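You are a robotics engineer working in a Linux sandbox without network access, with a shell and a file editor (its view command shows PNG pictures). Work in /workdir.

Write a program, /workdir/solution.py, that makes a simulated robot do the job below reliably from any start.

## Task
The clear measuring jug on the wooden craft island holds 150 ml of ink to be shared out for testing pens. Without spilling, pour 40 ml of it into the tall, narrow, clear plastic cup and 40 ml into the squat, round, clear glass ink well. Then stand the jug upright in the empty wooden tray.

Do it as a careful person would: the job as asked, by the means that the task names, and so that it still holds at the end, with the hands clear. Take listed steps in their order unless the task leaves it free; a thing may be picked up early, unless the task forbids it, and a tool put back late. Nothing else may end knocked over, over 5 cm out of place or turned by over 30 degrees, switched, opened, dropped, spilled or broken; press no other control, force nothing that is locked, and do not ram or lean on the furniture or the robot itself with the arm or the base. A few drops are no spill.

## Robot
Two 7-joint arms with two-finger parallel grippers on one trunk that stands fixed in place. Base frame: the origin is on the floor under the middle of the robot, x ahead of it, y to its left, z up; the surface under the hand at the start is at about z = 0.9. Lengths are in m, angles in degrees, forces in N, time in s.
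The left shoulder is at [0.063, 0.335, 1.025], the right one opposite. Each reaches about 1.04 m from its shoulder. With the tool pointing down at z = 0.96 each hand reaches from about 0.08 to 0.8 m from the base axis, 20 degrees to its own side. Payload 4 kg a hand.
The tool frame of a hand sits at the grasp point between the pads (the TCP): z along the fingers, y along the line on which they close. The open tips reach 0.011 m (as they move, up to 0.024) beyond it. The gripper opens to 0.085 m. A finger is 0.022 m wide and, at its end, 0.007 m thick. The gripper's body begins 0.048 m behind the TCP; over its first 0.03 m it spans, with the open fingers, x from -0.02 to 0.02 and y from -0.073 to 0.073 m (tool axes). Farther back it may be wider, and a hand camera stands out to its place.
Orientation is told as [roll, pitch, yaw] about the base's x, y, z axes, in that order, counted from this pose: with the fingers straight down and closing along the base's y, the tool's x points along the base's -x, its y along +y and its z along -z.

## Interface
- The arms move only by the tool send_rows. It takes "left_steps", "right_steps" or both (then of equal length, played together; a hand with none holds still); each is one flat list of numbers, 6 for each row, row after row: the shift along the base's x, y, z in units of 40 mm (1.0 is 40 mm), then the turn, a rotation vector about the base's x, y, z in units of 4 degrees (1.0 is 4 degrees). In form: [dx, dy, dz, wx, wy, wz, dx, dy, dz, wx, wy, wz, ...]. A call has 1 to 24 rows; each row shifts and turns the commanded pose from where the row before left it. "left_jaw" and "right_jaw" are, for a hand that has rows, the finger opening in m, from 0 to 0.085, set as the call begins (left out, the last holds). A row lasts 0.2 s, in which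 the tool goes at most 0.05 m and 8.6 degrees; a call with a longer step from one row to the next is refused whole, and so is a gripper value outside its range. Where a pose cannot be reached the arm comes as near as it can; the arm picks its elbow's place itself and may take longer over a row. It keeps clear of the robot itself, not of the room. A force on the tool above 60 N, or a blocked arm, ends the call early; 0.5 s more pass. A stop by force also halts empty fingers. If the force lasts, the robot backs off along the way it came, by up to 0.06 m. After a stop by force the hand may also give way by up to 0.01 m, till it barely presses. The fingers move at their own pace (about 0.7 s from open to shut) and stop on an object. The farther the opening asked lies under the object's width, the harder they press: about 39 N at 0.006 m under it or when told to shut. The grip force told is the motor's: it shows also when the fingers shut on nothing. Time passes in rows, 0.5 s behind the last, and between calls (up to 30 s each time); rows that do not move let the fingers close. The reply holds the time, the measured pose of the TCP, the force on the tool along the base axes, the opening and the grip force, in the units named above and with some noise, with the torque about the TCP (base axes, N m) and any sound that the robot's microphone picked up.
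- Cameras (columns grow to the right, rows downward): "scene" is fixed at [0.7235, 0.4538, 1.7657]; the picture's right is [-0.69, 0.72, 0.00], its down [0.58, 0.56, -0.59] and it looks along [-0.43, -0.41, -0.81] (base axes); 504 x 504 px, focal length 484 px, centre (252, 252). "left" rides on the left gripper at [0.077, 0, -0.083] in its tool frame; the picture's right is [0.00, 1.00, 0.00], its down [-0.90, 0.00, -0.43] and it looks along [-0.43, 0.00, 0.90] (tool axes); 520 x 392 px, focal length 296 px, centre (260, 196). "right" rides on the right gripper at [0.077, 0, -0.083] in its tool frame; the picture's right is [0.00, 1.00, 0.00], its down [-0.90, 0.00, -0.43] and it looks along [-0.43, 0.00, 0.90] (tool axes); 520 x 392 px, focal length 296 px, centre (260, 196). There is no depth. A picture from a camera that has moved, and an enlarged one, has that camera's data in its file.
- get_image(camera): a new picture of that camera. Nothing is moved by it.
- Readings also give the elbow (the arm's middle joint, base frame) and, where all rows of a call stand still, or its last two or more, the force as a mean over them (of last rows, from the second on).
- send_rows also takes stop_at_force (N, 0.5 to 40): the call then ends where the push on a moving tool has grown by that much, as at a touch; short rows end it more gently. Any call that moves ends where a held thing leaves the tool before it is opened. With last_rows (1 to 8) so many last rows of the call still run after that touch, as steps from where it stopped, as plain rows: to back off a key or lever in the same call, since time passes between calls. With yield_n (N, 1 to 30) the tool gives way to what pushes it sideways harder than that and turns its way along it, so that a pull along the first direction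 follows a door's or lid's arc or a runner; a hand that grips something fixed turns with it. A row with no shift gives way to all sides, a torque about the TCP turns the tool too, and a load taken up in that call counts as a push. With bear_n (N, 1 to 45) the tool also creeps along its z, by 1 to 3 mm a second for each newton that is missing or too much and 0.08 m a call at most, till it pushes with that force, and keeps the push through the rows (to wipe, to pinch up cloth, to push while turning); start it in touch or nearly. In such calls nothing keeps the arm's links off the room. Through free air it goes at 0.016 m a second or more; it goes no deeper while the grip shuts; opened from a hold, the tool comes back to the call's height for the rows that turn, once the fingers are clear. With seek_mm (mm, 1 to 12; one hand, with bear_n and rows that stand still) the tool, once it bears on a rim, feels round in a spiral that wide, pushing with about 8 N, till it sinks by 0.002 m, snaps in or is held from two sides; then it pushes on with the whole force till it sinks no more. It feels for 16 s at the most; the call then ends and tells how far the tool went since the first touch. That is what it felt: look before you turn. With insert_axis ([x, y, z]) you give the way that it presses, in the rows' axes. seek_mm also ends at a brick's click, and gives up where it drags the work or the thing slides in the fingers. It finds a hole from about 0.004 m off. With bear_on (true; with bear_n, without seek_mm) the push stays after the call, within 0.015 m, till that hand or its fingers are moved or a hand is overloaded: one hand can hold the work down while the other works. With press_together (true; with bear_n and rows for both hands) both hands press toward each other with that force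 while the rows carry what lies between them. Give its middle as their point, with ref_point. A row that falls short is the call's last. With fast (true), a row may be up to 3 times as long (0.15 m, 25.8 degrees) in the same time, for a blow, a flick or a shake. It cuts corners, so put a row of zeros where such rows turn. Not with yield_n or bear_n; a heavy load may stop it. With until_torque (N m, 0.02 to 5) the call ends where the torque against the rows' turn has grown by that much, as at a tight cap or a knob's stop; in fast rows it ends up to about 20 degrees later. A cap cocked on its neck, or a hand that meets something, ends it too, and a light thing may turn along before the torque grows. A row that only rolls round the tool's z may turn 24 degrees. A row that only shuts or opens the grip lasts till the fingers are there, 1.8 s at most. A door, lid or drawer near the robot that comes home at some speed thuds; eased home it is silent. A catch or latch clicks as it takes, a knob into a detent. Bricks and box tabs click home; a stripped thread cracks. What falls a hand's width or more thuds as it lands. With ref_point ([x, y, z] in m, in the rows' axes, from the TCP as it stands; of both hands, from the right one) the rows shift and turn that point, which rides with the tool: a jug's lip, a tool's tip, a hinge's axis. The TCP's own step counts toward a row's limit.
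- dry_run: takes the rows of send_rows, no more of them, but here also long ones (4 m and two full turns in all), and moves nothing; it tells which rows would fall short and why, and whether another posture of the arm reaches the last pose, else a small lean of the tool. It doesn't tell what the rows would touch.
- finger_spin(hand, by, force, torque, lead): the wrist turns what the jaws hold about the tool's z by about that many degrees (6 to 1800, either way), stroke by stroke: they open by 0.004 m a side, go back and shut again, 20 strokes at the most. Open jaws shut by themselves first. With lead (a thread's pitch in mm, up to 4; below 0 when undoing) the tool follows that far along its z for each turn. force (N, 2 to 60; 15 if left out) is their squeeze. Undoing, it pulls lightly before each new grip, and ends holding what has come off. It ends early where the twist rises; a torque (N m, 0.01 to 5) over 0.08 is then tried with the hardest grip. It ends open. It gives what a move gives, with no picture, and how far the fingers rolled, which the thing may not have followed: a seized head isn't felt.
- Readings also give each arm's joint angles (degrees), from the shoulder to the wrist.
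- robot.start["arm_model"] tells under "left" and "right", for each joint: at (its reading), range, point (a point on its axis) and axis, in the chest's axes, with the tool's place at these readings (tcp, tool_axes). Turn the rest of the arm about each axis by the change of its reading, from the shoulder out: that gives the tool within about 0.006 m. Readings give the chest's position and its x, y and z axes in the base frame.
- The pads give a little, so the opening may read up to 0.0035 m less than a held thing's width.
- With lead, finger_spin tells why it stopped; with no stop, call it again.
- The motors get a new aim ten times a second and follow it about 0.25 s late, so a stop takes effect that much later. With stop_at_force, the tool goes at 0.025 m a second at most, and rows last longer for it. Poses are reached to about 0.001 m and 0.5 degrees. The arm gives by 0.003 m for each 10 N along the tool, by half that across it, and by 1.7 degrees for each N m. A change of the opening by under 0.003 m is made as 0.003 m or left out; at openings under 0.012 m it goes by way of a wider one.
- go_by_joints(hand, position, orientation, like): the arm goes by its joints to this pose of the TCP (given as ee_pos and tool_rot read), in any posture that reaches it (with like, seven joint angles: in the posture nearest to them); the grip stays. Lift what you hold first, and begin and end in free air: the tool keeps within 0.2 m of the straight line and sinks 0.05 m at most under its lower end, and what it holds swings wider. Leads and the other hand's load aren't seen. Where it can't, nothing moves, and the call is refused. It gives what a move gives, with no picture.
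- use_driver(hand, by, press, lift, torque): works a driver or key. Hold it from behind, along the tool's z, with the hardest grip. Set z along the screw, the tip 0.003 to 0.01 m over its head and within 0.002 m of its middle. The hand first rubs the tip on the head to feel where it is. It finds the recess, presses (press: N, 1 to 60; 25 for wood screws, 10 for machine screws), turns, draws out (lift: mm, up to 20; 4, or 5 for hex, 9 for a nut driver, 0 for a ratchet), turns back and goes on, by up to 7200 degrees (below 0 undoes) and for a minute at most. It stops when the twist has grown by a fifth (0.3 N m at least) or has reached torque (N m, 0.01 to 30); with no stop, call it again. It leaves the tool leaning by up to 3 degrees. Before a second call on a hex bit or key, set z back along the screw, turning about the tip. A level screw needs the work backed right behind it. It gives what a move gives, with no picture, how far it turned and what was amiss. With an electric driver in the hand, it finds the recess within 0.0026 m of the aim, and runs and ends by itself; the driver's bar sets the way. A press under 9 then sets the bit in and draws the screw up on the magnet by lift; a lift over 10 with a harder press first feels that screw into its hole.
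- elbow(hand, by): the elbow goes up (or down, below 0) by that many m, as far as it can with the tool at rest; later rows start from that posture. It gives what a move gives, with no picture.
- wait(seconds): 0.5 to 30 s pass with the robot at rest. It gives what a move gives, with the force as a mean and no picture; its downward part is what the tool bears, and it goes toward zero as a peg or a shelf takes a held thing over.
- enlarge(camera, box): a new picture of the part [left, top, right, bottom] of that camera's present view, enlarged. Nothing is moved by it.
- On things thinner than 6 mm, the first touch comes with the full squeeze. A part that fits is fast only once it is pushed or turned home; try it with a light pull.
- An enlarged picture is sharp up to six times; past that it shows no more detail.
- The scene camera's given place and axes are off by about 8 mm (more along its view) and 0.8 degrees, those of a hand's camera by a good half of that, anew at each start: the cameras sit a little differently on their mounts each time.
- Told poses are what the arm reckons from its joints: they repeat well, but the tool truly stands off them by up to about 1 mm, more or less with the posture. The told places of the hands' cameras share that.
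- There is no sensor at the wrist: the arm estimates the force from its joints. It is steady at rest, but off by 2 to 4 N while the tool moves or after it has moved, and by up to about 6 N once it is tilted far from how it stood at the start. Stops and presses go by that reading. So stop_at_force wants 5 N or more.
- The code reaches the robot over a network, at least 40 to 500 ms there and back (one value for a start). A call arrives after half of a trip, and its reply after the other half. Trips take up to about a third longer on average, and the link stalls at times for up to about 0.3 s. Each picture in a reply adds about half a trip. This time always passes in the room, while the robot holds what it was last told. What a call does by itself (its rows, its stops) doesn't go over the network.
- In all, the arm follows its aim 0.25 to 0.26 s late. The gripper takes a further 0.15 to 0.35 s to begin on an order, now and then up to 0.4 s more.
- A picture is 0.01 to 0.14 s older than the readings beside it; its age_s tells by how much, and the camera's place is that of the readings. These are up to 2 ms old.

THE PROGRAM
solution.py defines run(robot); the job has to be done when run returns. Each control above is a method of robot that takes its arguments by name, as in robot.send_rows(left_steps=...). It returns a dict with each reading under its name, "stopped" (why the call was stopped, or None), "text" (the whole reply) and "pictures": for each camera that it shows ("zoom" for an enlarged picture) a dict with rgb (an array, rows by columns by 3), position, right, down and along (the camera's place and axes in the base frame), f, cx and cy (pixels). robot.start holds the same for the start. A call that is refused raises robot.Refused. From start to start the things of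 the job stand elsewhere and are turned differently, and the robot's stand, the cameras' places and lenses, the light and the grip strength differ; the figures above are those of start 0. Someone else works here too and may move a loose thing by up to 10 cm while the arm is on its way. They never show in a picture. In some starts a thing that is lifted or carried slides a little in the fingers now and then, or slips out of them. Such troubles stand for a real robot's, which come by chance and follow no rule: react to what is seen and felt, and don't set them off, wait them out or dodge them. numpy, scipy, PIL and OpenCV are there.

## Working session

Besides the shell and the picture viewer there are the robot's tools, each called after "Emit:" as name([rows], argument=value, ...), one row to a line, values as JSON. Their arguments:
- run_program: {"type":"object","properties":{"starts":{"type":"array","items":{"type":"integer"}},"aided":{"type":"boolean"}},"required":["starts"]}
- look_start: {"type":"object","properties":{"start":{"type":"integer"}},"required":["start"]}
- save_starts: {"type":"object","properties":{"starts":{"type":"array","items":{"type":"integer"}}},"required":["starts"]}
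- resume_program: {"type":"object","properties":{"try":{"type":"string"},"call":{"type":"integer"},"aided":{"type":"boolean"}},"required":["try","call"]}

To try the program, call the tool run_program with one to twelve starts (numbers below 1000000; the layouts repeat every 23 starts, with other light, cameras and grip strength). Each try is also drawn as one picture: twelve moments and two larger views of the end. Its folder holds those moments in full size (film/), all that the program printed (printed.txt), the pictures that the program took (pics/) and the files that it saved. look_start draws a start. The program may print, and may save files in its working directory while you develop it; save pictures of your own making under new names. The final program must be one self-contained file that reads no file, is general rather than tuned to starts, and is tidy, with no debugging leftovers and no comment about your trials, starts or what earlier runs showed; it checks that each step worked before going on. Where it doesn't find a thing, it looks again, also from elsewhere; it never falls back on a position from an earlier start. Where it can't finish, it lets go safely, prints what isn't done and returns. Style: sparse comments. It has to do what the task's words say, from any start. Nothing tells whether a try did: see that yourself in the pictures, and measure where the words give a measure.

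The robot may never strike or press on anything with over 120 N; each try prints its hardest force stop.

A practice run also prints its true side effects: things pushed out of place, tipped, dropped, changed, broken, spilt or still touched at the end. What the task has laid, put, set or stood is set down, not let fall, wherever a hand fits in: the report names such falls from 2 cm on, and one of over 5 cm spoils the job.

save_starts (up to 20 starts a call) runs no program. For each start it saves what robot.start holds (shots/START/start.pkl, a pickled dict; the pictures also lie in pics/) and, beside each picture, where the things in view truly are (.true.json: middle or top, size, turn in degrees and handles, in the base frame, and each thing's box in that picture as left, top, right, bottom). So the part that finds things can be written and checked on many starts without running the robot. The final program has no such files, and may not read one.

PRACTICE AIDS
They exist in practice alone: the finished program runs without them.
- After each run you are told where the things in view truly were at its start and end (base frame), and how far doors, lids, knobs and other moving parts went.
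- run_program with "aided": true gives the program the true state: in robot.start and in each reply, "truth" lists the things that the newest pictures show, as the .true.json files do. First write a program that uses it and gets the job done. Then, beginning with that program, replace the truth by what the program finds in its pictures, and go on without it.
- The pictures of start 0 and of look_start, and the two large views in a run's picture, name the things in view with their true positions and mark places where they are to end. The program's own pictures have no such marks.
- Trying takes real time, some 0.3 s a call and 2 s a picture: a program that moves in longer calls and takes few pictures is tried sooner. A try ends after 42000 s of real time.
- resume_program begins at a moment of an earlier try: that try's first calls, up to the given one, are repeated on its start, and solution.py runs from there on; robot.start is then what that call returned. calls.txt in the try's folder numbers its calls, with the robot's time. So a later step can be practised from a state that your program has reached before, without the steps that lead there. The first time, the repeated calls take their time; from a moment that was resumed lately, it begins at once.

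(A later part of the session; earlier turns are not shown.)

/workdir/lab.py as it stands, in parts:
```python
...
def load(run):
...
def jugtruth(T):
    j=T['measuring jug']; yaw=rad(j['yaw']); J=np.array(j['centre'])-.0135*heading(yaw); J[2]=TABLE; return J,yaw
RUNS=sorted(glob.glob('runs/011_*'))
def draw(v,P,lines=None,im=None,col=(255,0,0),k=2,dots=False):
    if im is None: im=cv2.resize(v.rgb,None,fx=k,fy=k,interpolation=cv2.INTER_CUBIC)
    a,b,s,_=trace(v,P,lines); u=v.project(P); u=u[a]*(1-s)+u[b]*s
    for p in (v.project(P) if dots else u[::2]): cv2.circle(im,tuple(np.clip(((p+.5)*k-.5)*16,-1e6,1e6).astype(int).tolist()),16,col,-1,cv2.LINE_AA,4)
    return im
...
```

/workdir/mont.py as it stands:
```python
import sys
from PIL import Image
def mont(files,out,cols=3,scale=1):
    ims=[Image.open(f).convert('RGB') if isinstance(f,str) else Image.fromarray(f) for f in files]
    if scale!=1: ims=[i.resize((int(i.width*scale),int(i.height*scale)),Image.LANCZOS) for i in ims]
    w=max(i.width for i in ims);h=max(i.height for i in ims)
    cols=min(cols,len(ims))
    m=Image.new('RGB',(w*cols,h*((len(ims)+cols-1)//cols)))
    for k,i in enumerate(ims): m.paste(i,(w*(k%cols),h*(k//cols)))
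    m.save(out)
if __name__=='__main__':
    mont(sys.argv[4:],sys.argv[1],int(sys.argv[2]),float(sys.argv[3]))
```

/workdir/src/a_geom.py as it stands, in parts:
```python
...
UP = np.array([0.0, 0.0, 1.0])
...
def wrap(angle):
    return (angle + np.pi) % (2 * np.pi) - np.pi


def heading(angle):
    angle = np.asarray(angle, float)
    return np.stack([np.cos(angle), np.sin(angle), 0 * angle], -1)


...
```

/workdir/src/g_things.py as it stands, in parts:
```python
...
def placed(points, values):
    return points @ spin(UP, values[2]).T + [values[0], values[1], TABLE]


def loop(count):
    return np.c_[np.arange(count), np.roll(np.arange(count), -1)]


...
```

View /workdir/tmp/m.png

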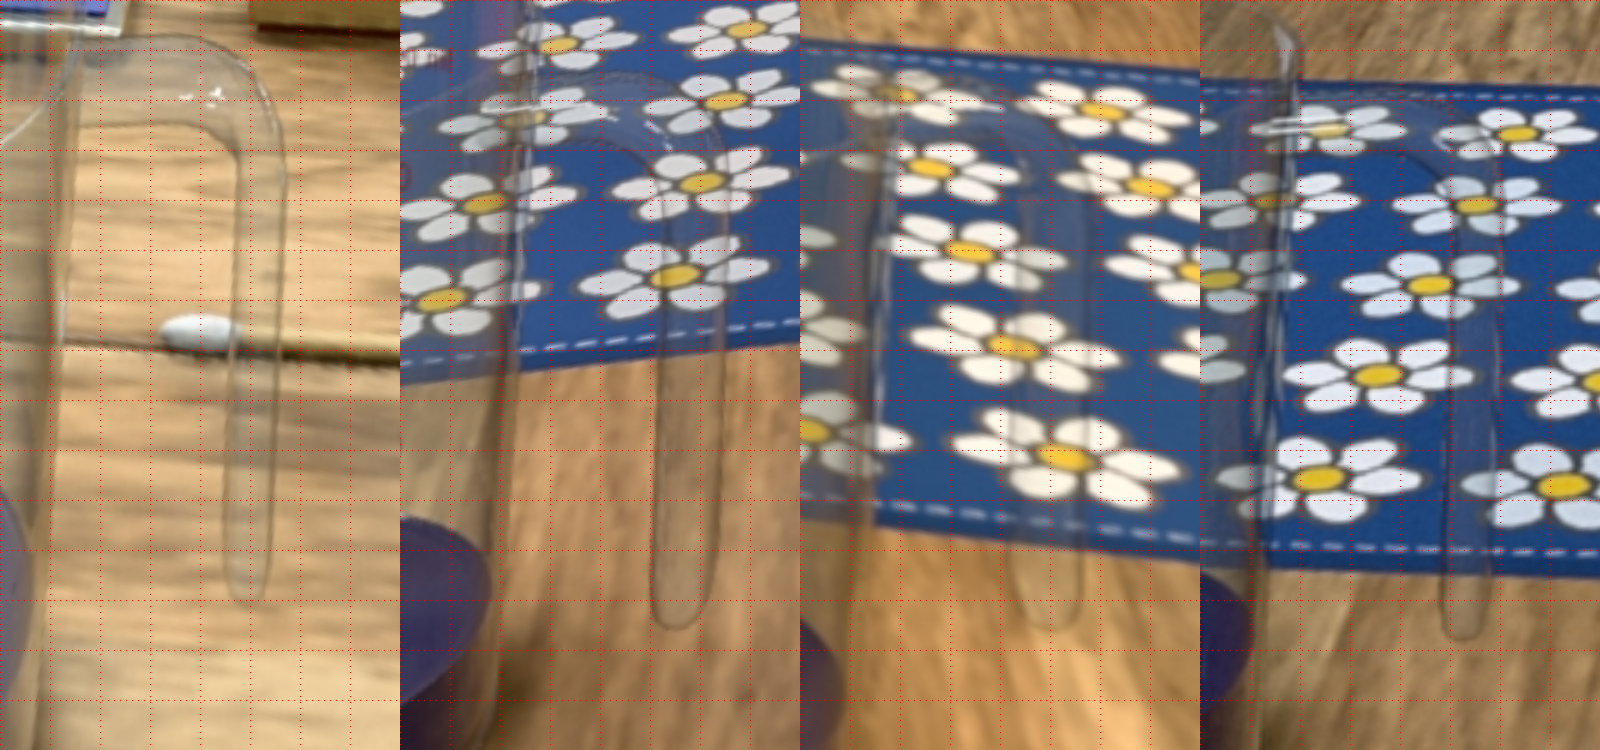

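View /workdir/tmp/m2.png

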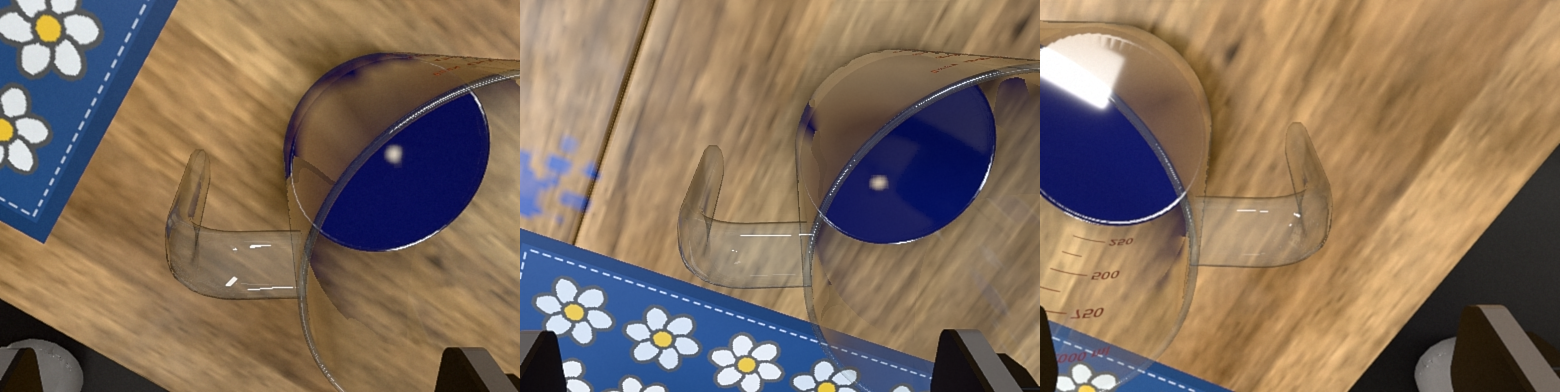

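```bash
cd /workdir && cat > tmp/c7.py <<'E'
exec(open('lab.py').read())
AROUND=wrap(np.arange(72)*np.pi/36)
def rim(r,L,w,dip,z):
    t=np.abs(wrap(AROUND-np.pi)); b=np.exp(-(t/w)**2)
    return heading(AROUND)*(r+L*b)[:,None]+UP*(z-dip*b)[:,None]
def oval(x,z,ang,a,b):
    return np.array([x,0,z])+CIRCLE[::3,:1]*a*np.array([np.cos(ang),0,np.sin(ang)])+CIRCLE[::3,1:2]*[0,b,0]
def bar(x0,x1,a,b,z0): return np.vstack([oval(x0,z0+.005,0,a,b),oval(x1,.118,0,a,b),oval(x0,z0,0,a*.5,b*.5)])
def top(z,a,b,x1): return np.vstack([oval(.058,z,np.pi/2,a,b),oval(x1-.017,z,np.pi/2,a,b),oval(x1-.005,z-.005,np.pi/4,a,b),oval(x1,z-.017,0,a,b)])
R=[];ims=[]
for run in RUNS:
    V,M=load(run); J,yaw=jugtruth(V[-1].truth)
    Z=[v for v in V if (v.zoom and (v.tag=='pre' or v.tag[0]=='s' and 'jug' in v.tag))]
    g=[J[0],J[1],yaw,.0585,.0135,.25,.004,.145]
    x,m=fit([(lambda x:placed(rim(*x[3:]),x),loop(72),line_cue)],Z,g,[.002,.002,.02,.001,.001,.04,.002,.002],(.001,.0006,.0004))
    y,m2=fit([(lambda y:placed(bar(*y[3:8]),y),None,line_cue),(lambda y:placed(top(y[8],y[5],y[6],y[4]),y),None,line_cue)],Z,[*x[:3],.093,.095,.0045,.011,.032,.135],[.0002,.0002,.02,.001,.001,.001,.001,.003,.002],(.001,.0006,.0004))
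    w,m3=fit([(lambda w:placed(np.vstack([CIRCLE*w[3]+w[4]*UP,CIRCLE*w[5]+w[6]*UP]),w),None,ink_cue)],Z,[*x[:3],.047,.003,.049,.023],[.001,.001,.0001,.001,.002,.001,.002],(.001,.0006,.0004))
    R.append(np.r_[x[3:]*1000,y[3:]*1000,w[3:]*1000]); print(run[-2:],(x[:2]-J[:2])*1000,np.degrees([x[2]-yaw,y[2]-yaw]).round(1),(w[:2]-x[:2])*1000,(w[3:]*1000).round(1),np.round([m,m2,m3],2))
    if len(ims)<4:
        v=Z[[1,-1][len(ims)%2]] ; im=draw(v,placed(rim(*x[3:]),x),loop(72),k=1)
        draw(v,placed(bar(*y[3:8]),y),im=im,k=1); draw(v,placed(top(y[8],y[5],y[6],y[4]),y),im=im,k=1,col=(0,255,0)); ims.append(im)
print(np.median(R,0),np.std(R,0),sep='\n'); mont(ims,'tmp/m.png',4)
E
python3 tmp/c7.py
```

```text
23 [ 1.514 -2.213] [-0.3  0.3] [-0.301 -0.015] [50.6  5.6 49.1 24.5] [0.63 0.54 0.32]
24 [0.227 5.153] [-0.8  1. ] [2.169 0.133] [50.   4.9 48.4 25.8] [0.53 0.48 0.25]
25 [-2.42  -0.208] [-1.5  0.1] [-0.56  -0.731] [45.7  2.7 49.3 24.9] [0.57 0.52 0.24]
26 [-0.137 -1.725] [-2.2 -0. ] [-0.558  1.198] [49.3  4.6 50.2 23.2] [0.54 0.48 0.25]
27 [ 0.531 -0.017] [-0.6 -0.1] [0.067 0.984] [46.3  2.1 49.8 24.5] [0.56 0.5  0.26]
28 [ 0.451 -0.825] [ 0.5 -0.1] [-0.379  0.594] [50.2  5.4 49.7 25.1] [0.61 0.5  0.3 ]
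29 [0.113 0.682] [0.5 0.6] [-0.104  0.407] [50.9  5.2 49.9 24.5] [0.59 0.54 0.27]
32 [ 2.356 -2.883] [-1.2 -1. ] [-0.01   0.728] [50.1  4.  50.4 22.5] [0.6  0.54 0.26]
33 [-0.164  1.506] [-0.5  0.1] [-0.079  0.184] [51.2  6.2 49.6 25.4] [0.64 0.56 0.29]
34 [ 0.364 -0.521] [ 0.9 -0.2] [0.075 0.571] [50.   6.  49.3 24.8] [0.58 0.45 0.26]
36 [-1.005  0.069] [ 0.1 -0.1] [ 0.177 -0.149] [49.8  5.7 49.2 25.1] [0.59 0.49 0.26]
41 [ 1.757 -0.205] [-0.3  0.2] [-0.166  0.531] [50.6  5.5 49.4 24.5] [0.67 0.51 0.31]
[ 58.581  12.379 294.029   0.754 144.801  92.966  95.807   5.153  11.044  30.473 134.657  50.048   5.292  49.505  24.671]
[ 0.314  0.686 33.034  2.677  0.762  0.631  0.916  0.431  0.184  1.492  0.8    1.672  1.24   0.504  0.854]
```

View /workdir/tmp/m.png

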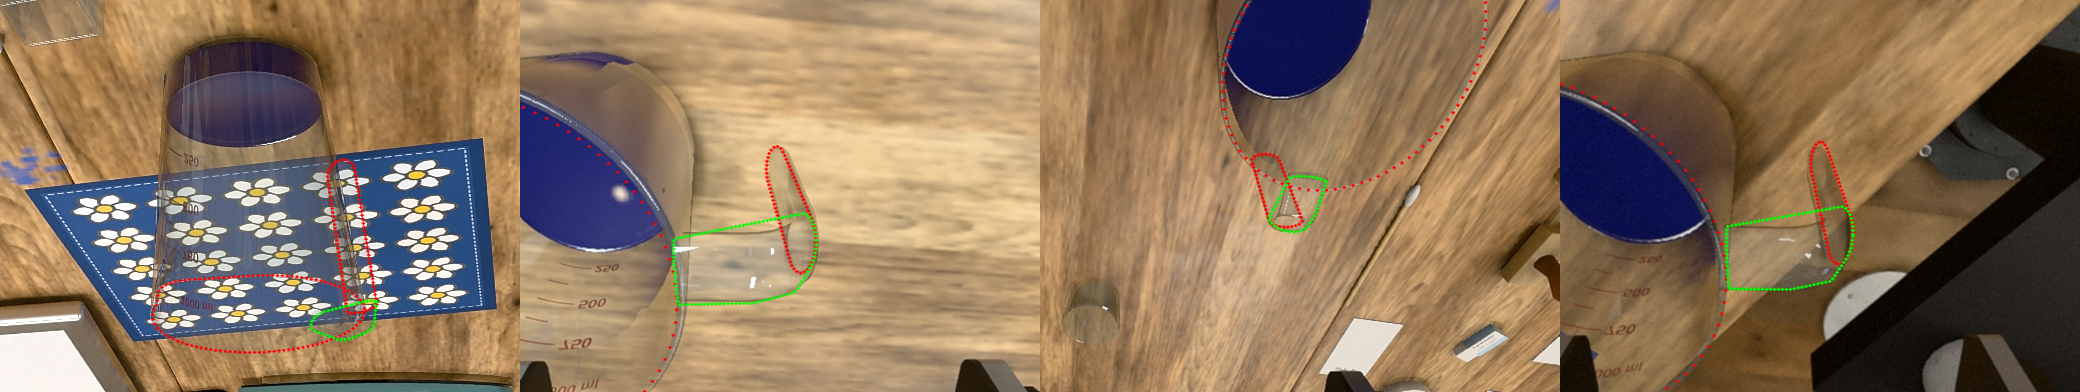

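```bash
cd /workdir && ls && wc -l src/*.py *.py
```

```text
cal0.py
dev.py
exp1.py
exp2.py
exp3.py
exp4.py
exp5.py
exp_common.py
explore_lib.py
kin.py
lab.py
meas0.py
mont.py
pics
plan.py
pourlib.py
rect.py
runs
shots
solution.py
src
start0
tags.py
things_tmp.py
tmp
tplan.py
trk.py
vol.py
   68 src/a_geom.py
  100 src/b_arm.py
  153 src/c_plan.py
  122 src/d_robot.py
  109 src/e_view.py
   99 src/f_fit.py
   41 src/g_things.py
   80 cal0.py
   10 dev.py
   72 exp1.py
   32 exp2.py
   52 exp3.py
   25 exp4.py
   25 exp5.py
   64 exp_common.py
   46 explore_lib.py
   38 kin.py
   28 lab.py
    9 meas0.py
   12 mont.py
   60 plan.py
   22 pourlib.py
   14 rect.py
  564 solution.py
    9 tags.py
   22 things_tmp.py
   17 tplan.py
   14 trk.py
    7 vol.py
 1914 total
```

```bash
cd /workdir && cat src/a_geom.py src/b_arm.py src/c_plan.py
```

```text
"""Share ink from a jug between a pen cup and an ink well, then stand the jug in the tray.

One hand carries the jug by its handle; the other hand's camera reads the ink level.
Lengths are in m, angles in radians unless a name says otherwise, amounts in ml.
"""
import cv2
import numpy as np
from scipy import ndimage
from scipy.optimize import least_squares
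from scipy.spatial.transform import Rotation

rad = np.radians
TABLE = 0.9
UP = np.array([0.0, 0.0, 1.0])
TOOL_ZERO = np.diag([-1.0, 1.0, -1.0])
CAMERA_AT = np.array([0.077, 0.0, -0.083])
CAMERA_AXES = np.array([[0, 1, 0], [-0.9029, 0, -0.4299], [-0.4299, 0, 0.9029]]).T

# Jug frame: origin under the middle of its floor, x toward the handle.
LIP = np.array([-0.072, 0.0, 0.141])
GRIP = np.array([0.0755, 0.0, 0.127])  # one finger inside the wall, the other behind the handle


class Failed(Exception):
    """A step of the job could not be done."""


def unit(v):
    return v / np.linalg.norm(v, axis=-1, keepdims=True)


def wrap(angle):
    return (angle + np.pi) % (2 * np.pi) - np.pi


def heading(angle):
    angle = np.asarray(angle, float)
    return np.stack([np.cos(angle), np.sin(angle), 0 * angle], -1)


def spin(axis, angle):
    """Rotation matrices about one unit axis for any array of angles."""
    k = np.cross(np.eye(3), axis)
    angle = np.asarray(angle, float)[..., None, None]
    return np.eye(3) + np.sin(angle) * k + (1 - np.cos(angle)) * (k @ k)


def turn_of(R):
    return Rotation.from_matrix(R).as_rotvec()


def apply(R, v):
    return (R @ np.asarray(v)[..., None])[..., 0]


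def transpose(R):
    return np.swapaxes(R, -1, -2)


def eased(n):
    t = np.arange(1, n + 1) / n
    return t * t * (3 - 2 * t)


def jug_axes(yaw, tilt):
    return spin(UP, yaw) @ spin([0, -1, 0], tilt)


# ---------------------------------------------------------------- arms

HAND_BALLS = np.array([
    [0, .048, 0, .014], [0, -.048, 0, .014], [0, .055, -.04, .02], [0, -.055, -.04, .02],
    [0, .05, -.07, .025], [0, -.05, -.07, .025], [0, 0, -.085, .04], [0, 0, -.125, .045],
    [0, 0, -.17, .048], [0, 0, -.22, .048], [0, 0, -.27, .05], [0, 0, -.31, .058],
    [.083, 0, -.097, .033], [.055, .025, -.16, .03], [.055, -.025, -.16, .03]])
ARM_RADII = np.r_[HAND_BALLS[:, 3], np.full(10, 0.06)]


class Arm:
    """Kinematics of one arm; every method takes whole batches of postures."""

    def __init__(self, start, hand):
        model = start["arm_model"][hand]
        chest = np.array(start["chest position"])
        self.rest = rad(model["at"])
        self.low, self.high = rad(model["range"]).T
        self.low[3] = rad(12)  # a straight elbow is as bad as a limit
        self.points = np.array(model["point"]) + chest
        self.axes = unit(np.array(model["axis"]))
        self.tcp = np.array(model["tcp"]) + chest
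        self.tool = Rotation.from_matrix(np.array(model["tool_axes"]).T).as_matrix()

    def forward(self, q):
        R, t = np.eye(3), np.zeros(q.shape[:-1] + (3,))
        points, axes = [], []
        for i in range(7):
            points.append(R @ self.points[i] + t)
            R = R @ spin(self.axes[i], q[..., i] - self.rest[i])
            axes.append(R @ self.axes[i])
            t = points[-1] - R @ self.points[i]
        return R @ self.tcp + t, R @ self.tool, np.stack(points, -2), np.stack(axes, -2)

    def solve(self, q, p, R, rounds):
        """Least joint motion toward the poses, as the arm's own controller moves."""
        for k in range(rounds + 1):
            at, axes_now, points, axes = self.forward(q)
            error = np.c_[p - at, 0.3 * turn_of(R @ transpose(axes_now))]
            miss = np.linalg.norm(error, axis=1)
            if k == rounds:
                return q, miss
            error *= np.minimum(1, 0.15 / (miss + 1e-9))[:, None]
            J = np.concatenate([np.cross(axes, at[:, None] - points), 0.3 * axes], 2)
            step = apply(J, np.linalg.solve(transpose(J) @ J + 2e-4 * np.eye(6), error[..., None])[..., 0])
            q = np.clip(q + step / np.maximum(1, np.abs(step).max(1) / 0.4)[:, None], self.low, self.high)

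    def slack(self, q):
        return np.minimum(q - self.low, self.high - q).min(-1)

    def postures(self, p, R, also=None):
        """Elbow-up postures for the poses: (index of the pose, posture)."""
        side = self.axes[0, 2]
        wrist = p - 0.31 * R[:, :, 2] - self.points[1]
        seeds = []
        for swivel in (-0.7, 0, 0.7):
            for roll, bend in ((0, 1.2), (1.6, 1.0), (-1.6, 1.0), (1.6, -1.0), (-1.6, -1.0)):
                for twist in (-1.7, 1.7):
                    seed = np.tile([0, 0.5, swivel, 1.3, roll, bend, twist], (len(p), 1))
                    seed[:, 0] = side * np.arctan2(wrist[:, 1], wrist[:, 0]) + 0.7 * swivel
                    seeds.append(seed)
        if also is not None:
            seeds.append(np.tile(also, (len(p), 1)))
        which = np.tile(np.arange(len(p)), len(seeds))
        q, miss = self.solve(np.concatenate(seeds), p[which], R[which], 22)
        good = (miss < 5e-4) & (self.forward(q)[2][:, 3, 2] > 1.2)
        which, q = which[good], q[good]
        first = np.unique(np.c_[which, np.round(q / 0.6)], axis=0, return_index=True)[1]
        return which[first], q[first]

    def balls(self, q):
        """Middles of the balls (ARM_RADII) that cover the arm."""
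        p, R, points, _ = self.forward(q)
        hand = p[..., None, :] + HAND_BALLS[:, :3] @ transpose(R)
        share = np.linspace(0, 1, 6)[:5, None]
        links = [points[..., a, None, :] * (1 - share) + points[..., b, None, :] * share
                 for a, b in ((1, 3), (3, 5))]
        return np.concatenate([hand] + links, -2)


def post_gap(points, posts):
    """Distance of the points from the nearest upright post (x, y, radius, top)."""
    x, y, z = np.moveaxis(points, -1, 0)
    gap = np.ones(x.shape)
    for px, py, radius, top in posts:
        gap = np.minimum(gap, np.hypot(np.maximum(np.hypot(x - px, y - py) - radius, 0), np.maximum(z - top, 0)))
    return gap


def room_gap(balls, posts):
    """Least gap between an arm and the table, the robot's mast or the posts."""
    gap = np.minimum(balls[..., 2] - TABLE, post_gap(balls, [(0, 0, 0.05, 2.0), *posts]))
    return (gap - ARM_RADII).min(-1)


def ball_gap(a, a_radii, b, b_radii):
    square = (a * a).sum(-1)[..., None] + (b * b).sum(-1) - 2 * a @ b.T
    return (np.sqrt(np.maximum(square, 0)) - a_radii[:, None] - b_radii).min((-1, -2))


# ---------------------------------------------------------------- planning
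# A jug state is [x, y, z, yaw, tilt], with x, y, z the place of its lip.

READY_TILT = rad(50)
CARRY_HEIGHT = 0.11
CARRY_STYLES = np.array([[0, 0], [0.12, 0], [0.06, 1]])
LIFT = np.eye(5)[2]
RING = heading(np.arange(12) * np.pi / 6)
JUG_SKIN = np.concatenate([RING * (0.05 + 0.066 * z) + UP * z for z in np.linspace(0, 0.145, 5)]
                          + [[LIP, [0.1, 0, 0.03], [0.1, 0, 0.08]]])
JUG_BALLS = np.array([[0, 0, 0.03], [0, 0, 0.075], [0, 0, 0.12]])
JUG_RADII = np.array([0.06, 0.06, 0.07])


class Hold:
    """The tool's pose in the jug's frame (one, or a batch)."""

    def __init__(self, p, R):
        self.p, self.R = p, R

    def __getitem__(self, index):
        return Hold(self.p[index], self.R[index])

    def tool(self, state):
        axes = jug_axes(state[..., 3], state[..., 4])
        return state[..., :3] + apply(axes, self.p - LIP), axes @ self.R


HOLDS = Hold(np.array([GRIP, GRIP]), TOOL_ZERO @ spin(UP, [np.pi / 2, -np.pi / 2]))


def jug_points(state, points):
    return state[..., None, :3] + (points - LIP) @ transpose(jug_axes(state[..., 3], state[..., 4]))


def standing(foot, yaw):
    yaw = np.asarray(yaw, float)[..., None]
    return np.concatenate([foot + apply(jug_axes(yaw[..., 0], 0), LIP), yaw, 0 * yaw], -1)


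def pouring(vessel, yaw, tilt):
    """The lip just over the vessel's mouth, no lower than the jug's foot allows."""
    yaw, tilt = np.broadcast_arrays(np.asarray(yaw, float), np.asarray(tilt, float))
    lip = vessel.place + vessel.set_back * heading(yaw)
    foot = 0.010 + LIP[2] * np.cos(tilt) - 0.022 * np.sin(tilt)
    lip[..., 2] = TABLE + np.maximum(foot, vessel.height + vessel.lip_gap + 0.06 * np.maximum(rad(64) - tilt, 0))
    return np.concatenate([lip, yaw[..., None], tilt[..., None]], -1)


def smooth(x):
    x = np.clip(x, 0, 1)
    return x * x * (3 - 2 * x)


def raised(states, height):
    """The states lifted until the whole jug is that high above the table."""
    lowest = jug_points(states, JUG_SKIN[:12])[..., 2].min(-1)
    return states + np.maximum(TABLE + height - lowest, 0)[..., None] * LIFT


def carry(arm, hold, a, b, hover, style, count):
    """Paths (batch, step, state) from a up and over to above b.

    A style tells how far the wrist bows toward the shoulder and whether the jug rides upright."""
    def wrist(state):
        p, R = hold.tool(state)
        return p - 0.31 * R[..., 2]

    share = np.linspace(0, 1, count + 1)[1:, None, None]
    top_a, top_b, over = raised(a, CARRY_HEIGHT), raised(b, hover), smooth((share - 0.15) / 0.85)
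    pull, upright = style.T[:, :, None]
    path = top_a * (1 - over) + top_b * over
    path[..., 4:] *= 1 - upright * smooth(np.minimum(share - 0.1, 1 - share) / 0.35)
    path = raised(path - LIFT, (CARRY_HEIGHT + (hover - CARRY_HEIGHT) * smooth(1.6 * over - 0.6))[..., 0])
    goal = wrist(top_a) * (1 - over) + wrist(top_b) * over
    goal += pull * 4 * over * (1 - over) * unit((arm.points[1] - goal) * [1, 1, 0])
    path[..., :2] += (goal - wrist(path))[..., :2]
    return np.swapaxes(path + (a - top_a) * (1 - smooth(share / 0.25)), 0, 1)


def jug_gap(states, posts):
    return post_gap(jug_points(states, JUG_SKIN), posts).min(-1)


def strain(arm, q, posts):
    """Above 0 near a joint limit or an obstacle; above 1 too near."""
    return np.maximum((rad(16) - arm.slack(q)) / rad(11), (0.035 - room_gap(arm.balls(q), posts)) / 0.025)


def follow(arm, q, hold, path, posts):
    """Run jug paths through the arm; gives the postures (batch, step, joint) and the worst strain."""
    postures, worst = [], np.zeros(len(q))
    for k in range(path.shape[1]):
        before = q
        q, miss = arm.solve(q, *hold.tool(path[:, k]), 3)
        worst = np.maximum.reduce([worst, strain(arm, q, posts), miss / 0.002 - 0.3,
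                                   np.abs(q - before).max(1) / 0.6 - 0.5])
        postures.append(q)
    return np.stack(postures, 1), worst


class Leg:
    """One carry: its start posture and hold, its path and postures, and how many goals lie open from it."""

    def __init__(self, q, hold, start, end, style, path, postures):
        self.q, self.hold, self.start, self.end, self.style = q, hold, start, end, style
        self.path, self.postures = path, postures
        self.reach, self.cost = 0, np.inf


def plan(arm, q, hold, state, goals, posts):
    """Beam search through the goals from a batch of starts; gives the first legs, the best first."""
    legs, origin, cost = [], None, np.maximum(strain(arm, q, posts), 0) * 2
    for depth, goal in enumerate(goals):
        turns = rad(np.arange(-240, 241, 20 if depth else 10))
        i, turn, style = (g.ravel() for g in np.meshgrid(range(len(q)), turns, range(len(CARRY_STYLES))))
        visit, fault = goal.visit(arm, state[i, 3] + turn, posts)
        p, R = hold[i].tool(visit[:, 0])
        keep = (fault < 1) & (np.linalg.norm(p - 0.31 * R[..., 2] - arm.points[1], axis=1) < 0.735)
        if not keep.any():
            break
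        i, turn, style, visit, fault = i[keep], turn[keep], CARRY_STYLES[style[keep]], visit[keep], fault[keep]
        path = carry(arm, hold[i], state[i], visit[:, 0], goal.hover, style, 16)
        fault = np.maximum(fault, (0.02 - jug_gap(path[:, 3:], posts).min(1)) / 0.006)
        path = np.concatenate([path, visit], 1)
        postures, worst = follow(arm, q[i], hold[i], path, posts)
        worst = np.maximum(worst, fault)
        total = cost[i] + 2 * worst + 0.25 * np.abs(turn) + style @ [1, 0.3]
        order = np.argsort(total)
        order = order[worst[order] < 1]
        kind = np.c_[np.round(visit[:, 0, 3] / 0.3), np.round(postures[:, -1, 6] / 1.5), hold[i].R[:, 0, 1]]
        best = order[np.sort(np.unique(kind[order], axis=0, return_index=True)[1])][:28]
        if not len(best):
            break
        if depth == 0:
            legs = [Leg(q[i[k]], hold[i[k]], state[i[k]], visit[k, 0], style[k], path[k], postures[k]) for k in best]
        origin = origin[i[best]] if depth else np.arange(len(best))
        q, hold, state, cost = postures[best, -1], hold[i[best]], visit[best, -1], total[best]
        for k, c in reversed(list(zip(origin, cost))):
            legs[k].reach, legs[k].cost = depth + 1, c
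    return sorted(legs, key=lambda leg: (-leg.reach, leg.cost))


def plan_grasp(arm, foot, yaw, goals, posts):
    start = standing(foot, yaw)
    which, q = arm.postures(*HOLDS.tool(start))
    if not len(q):
        return []
    worst = follow(arm, q, HOLDS[which], np.tile(start + 0.07 * LIFT, (len(q), 1, 1)), posts)[1]
    keep = np.flatnonzero((worst < 1) & (strain(arm, q, posts) < 1))
    if not len(keep):
        return []
    return plan(arm, q[keep], HOLDS[which[keep]], np.tile(start, (len(keep), 1)), goals, posts)
```

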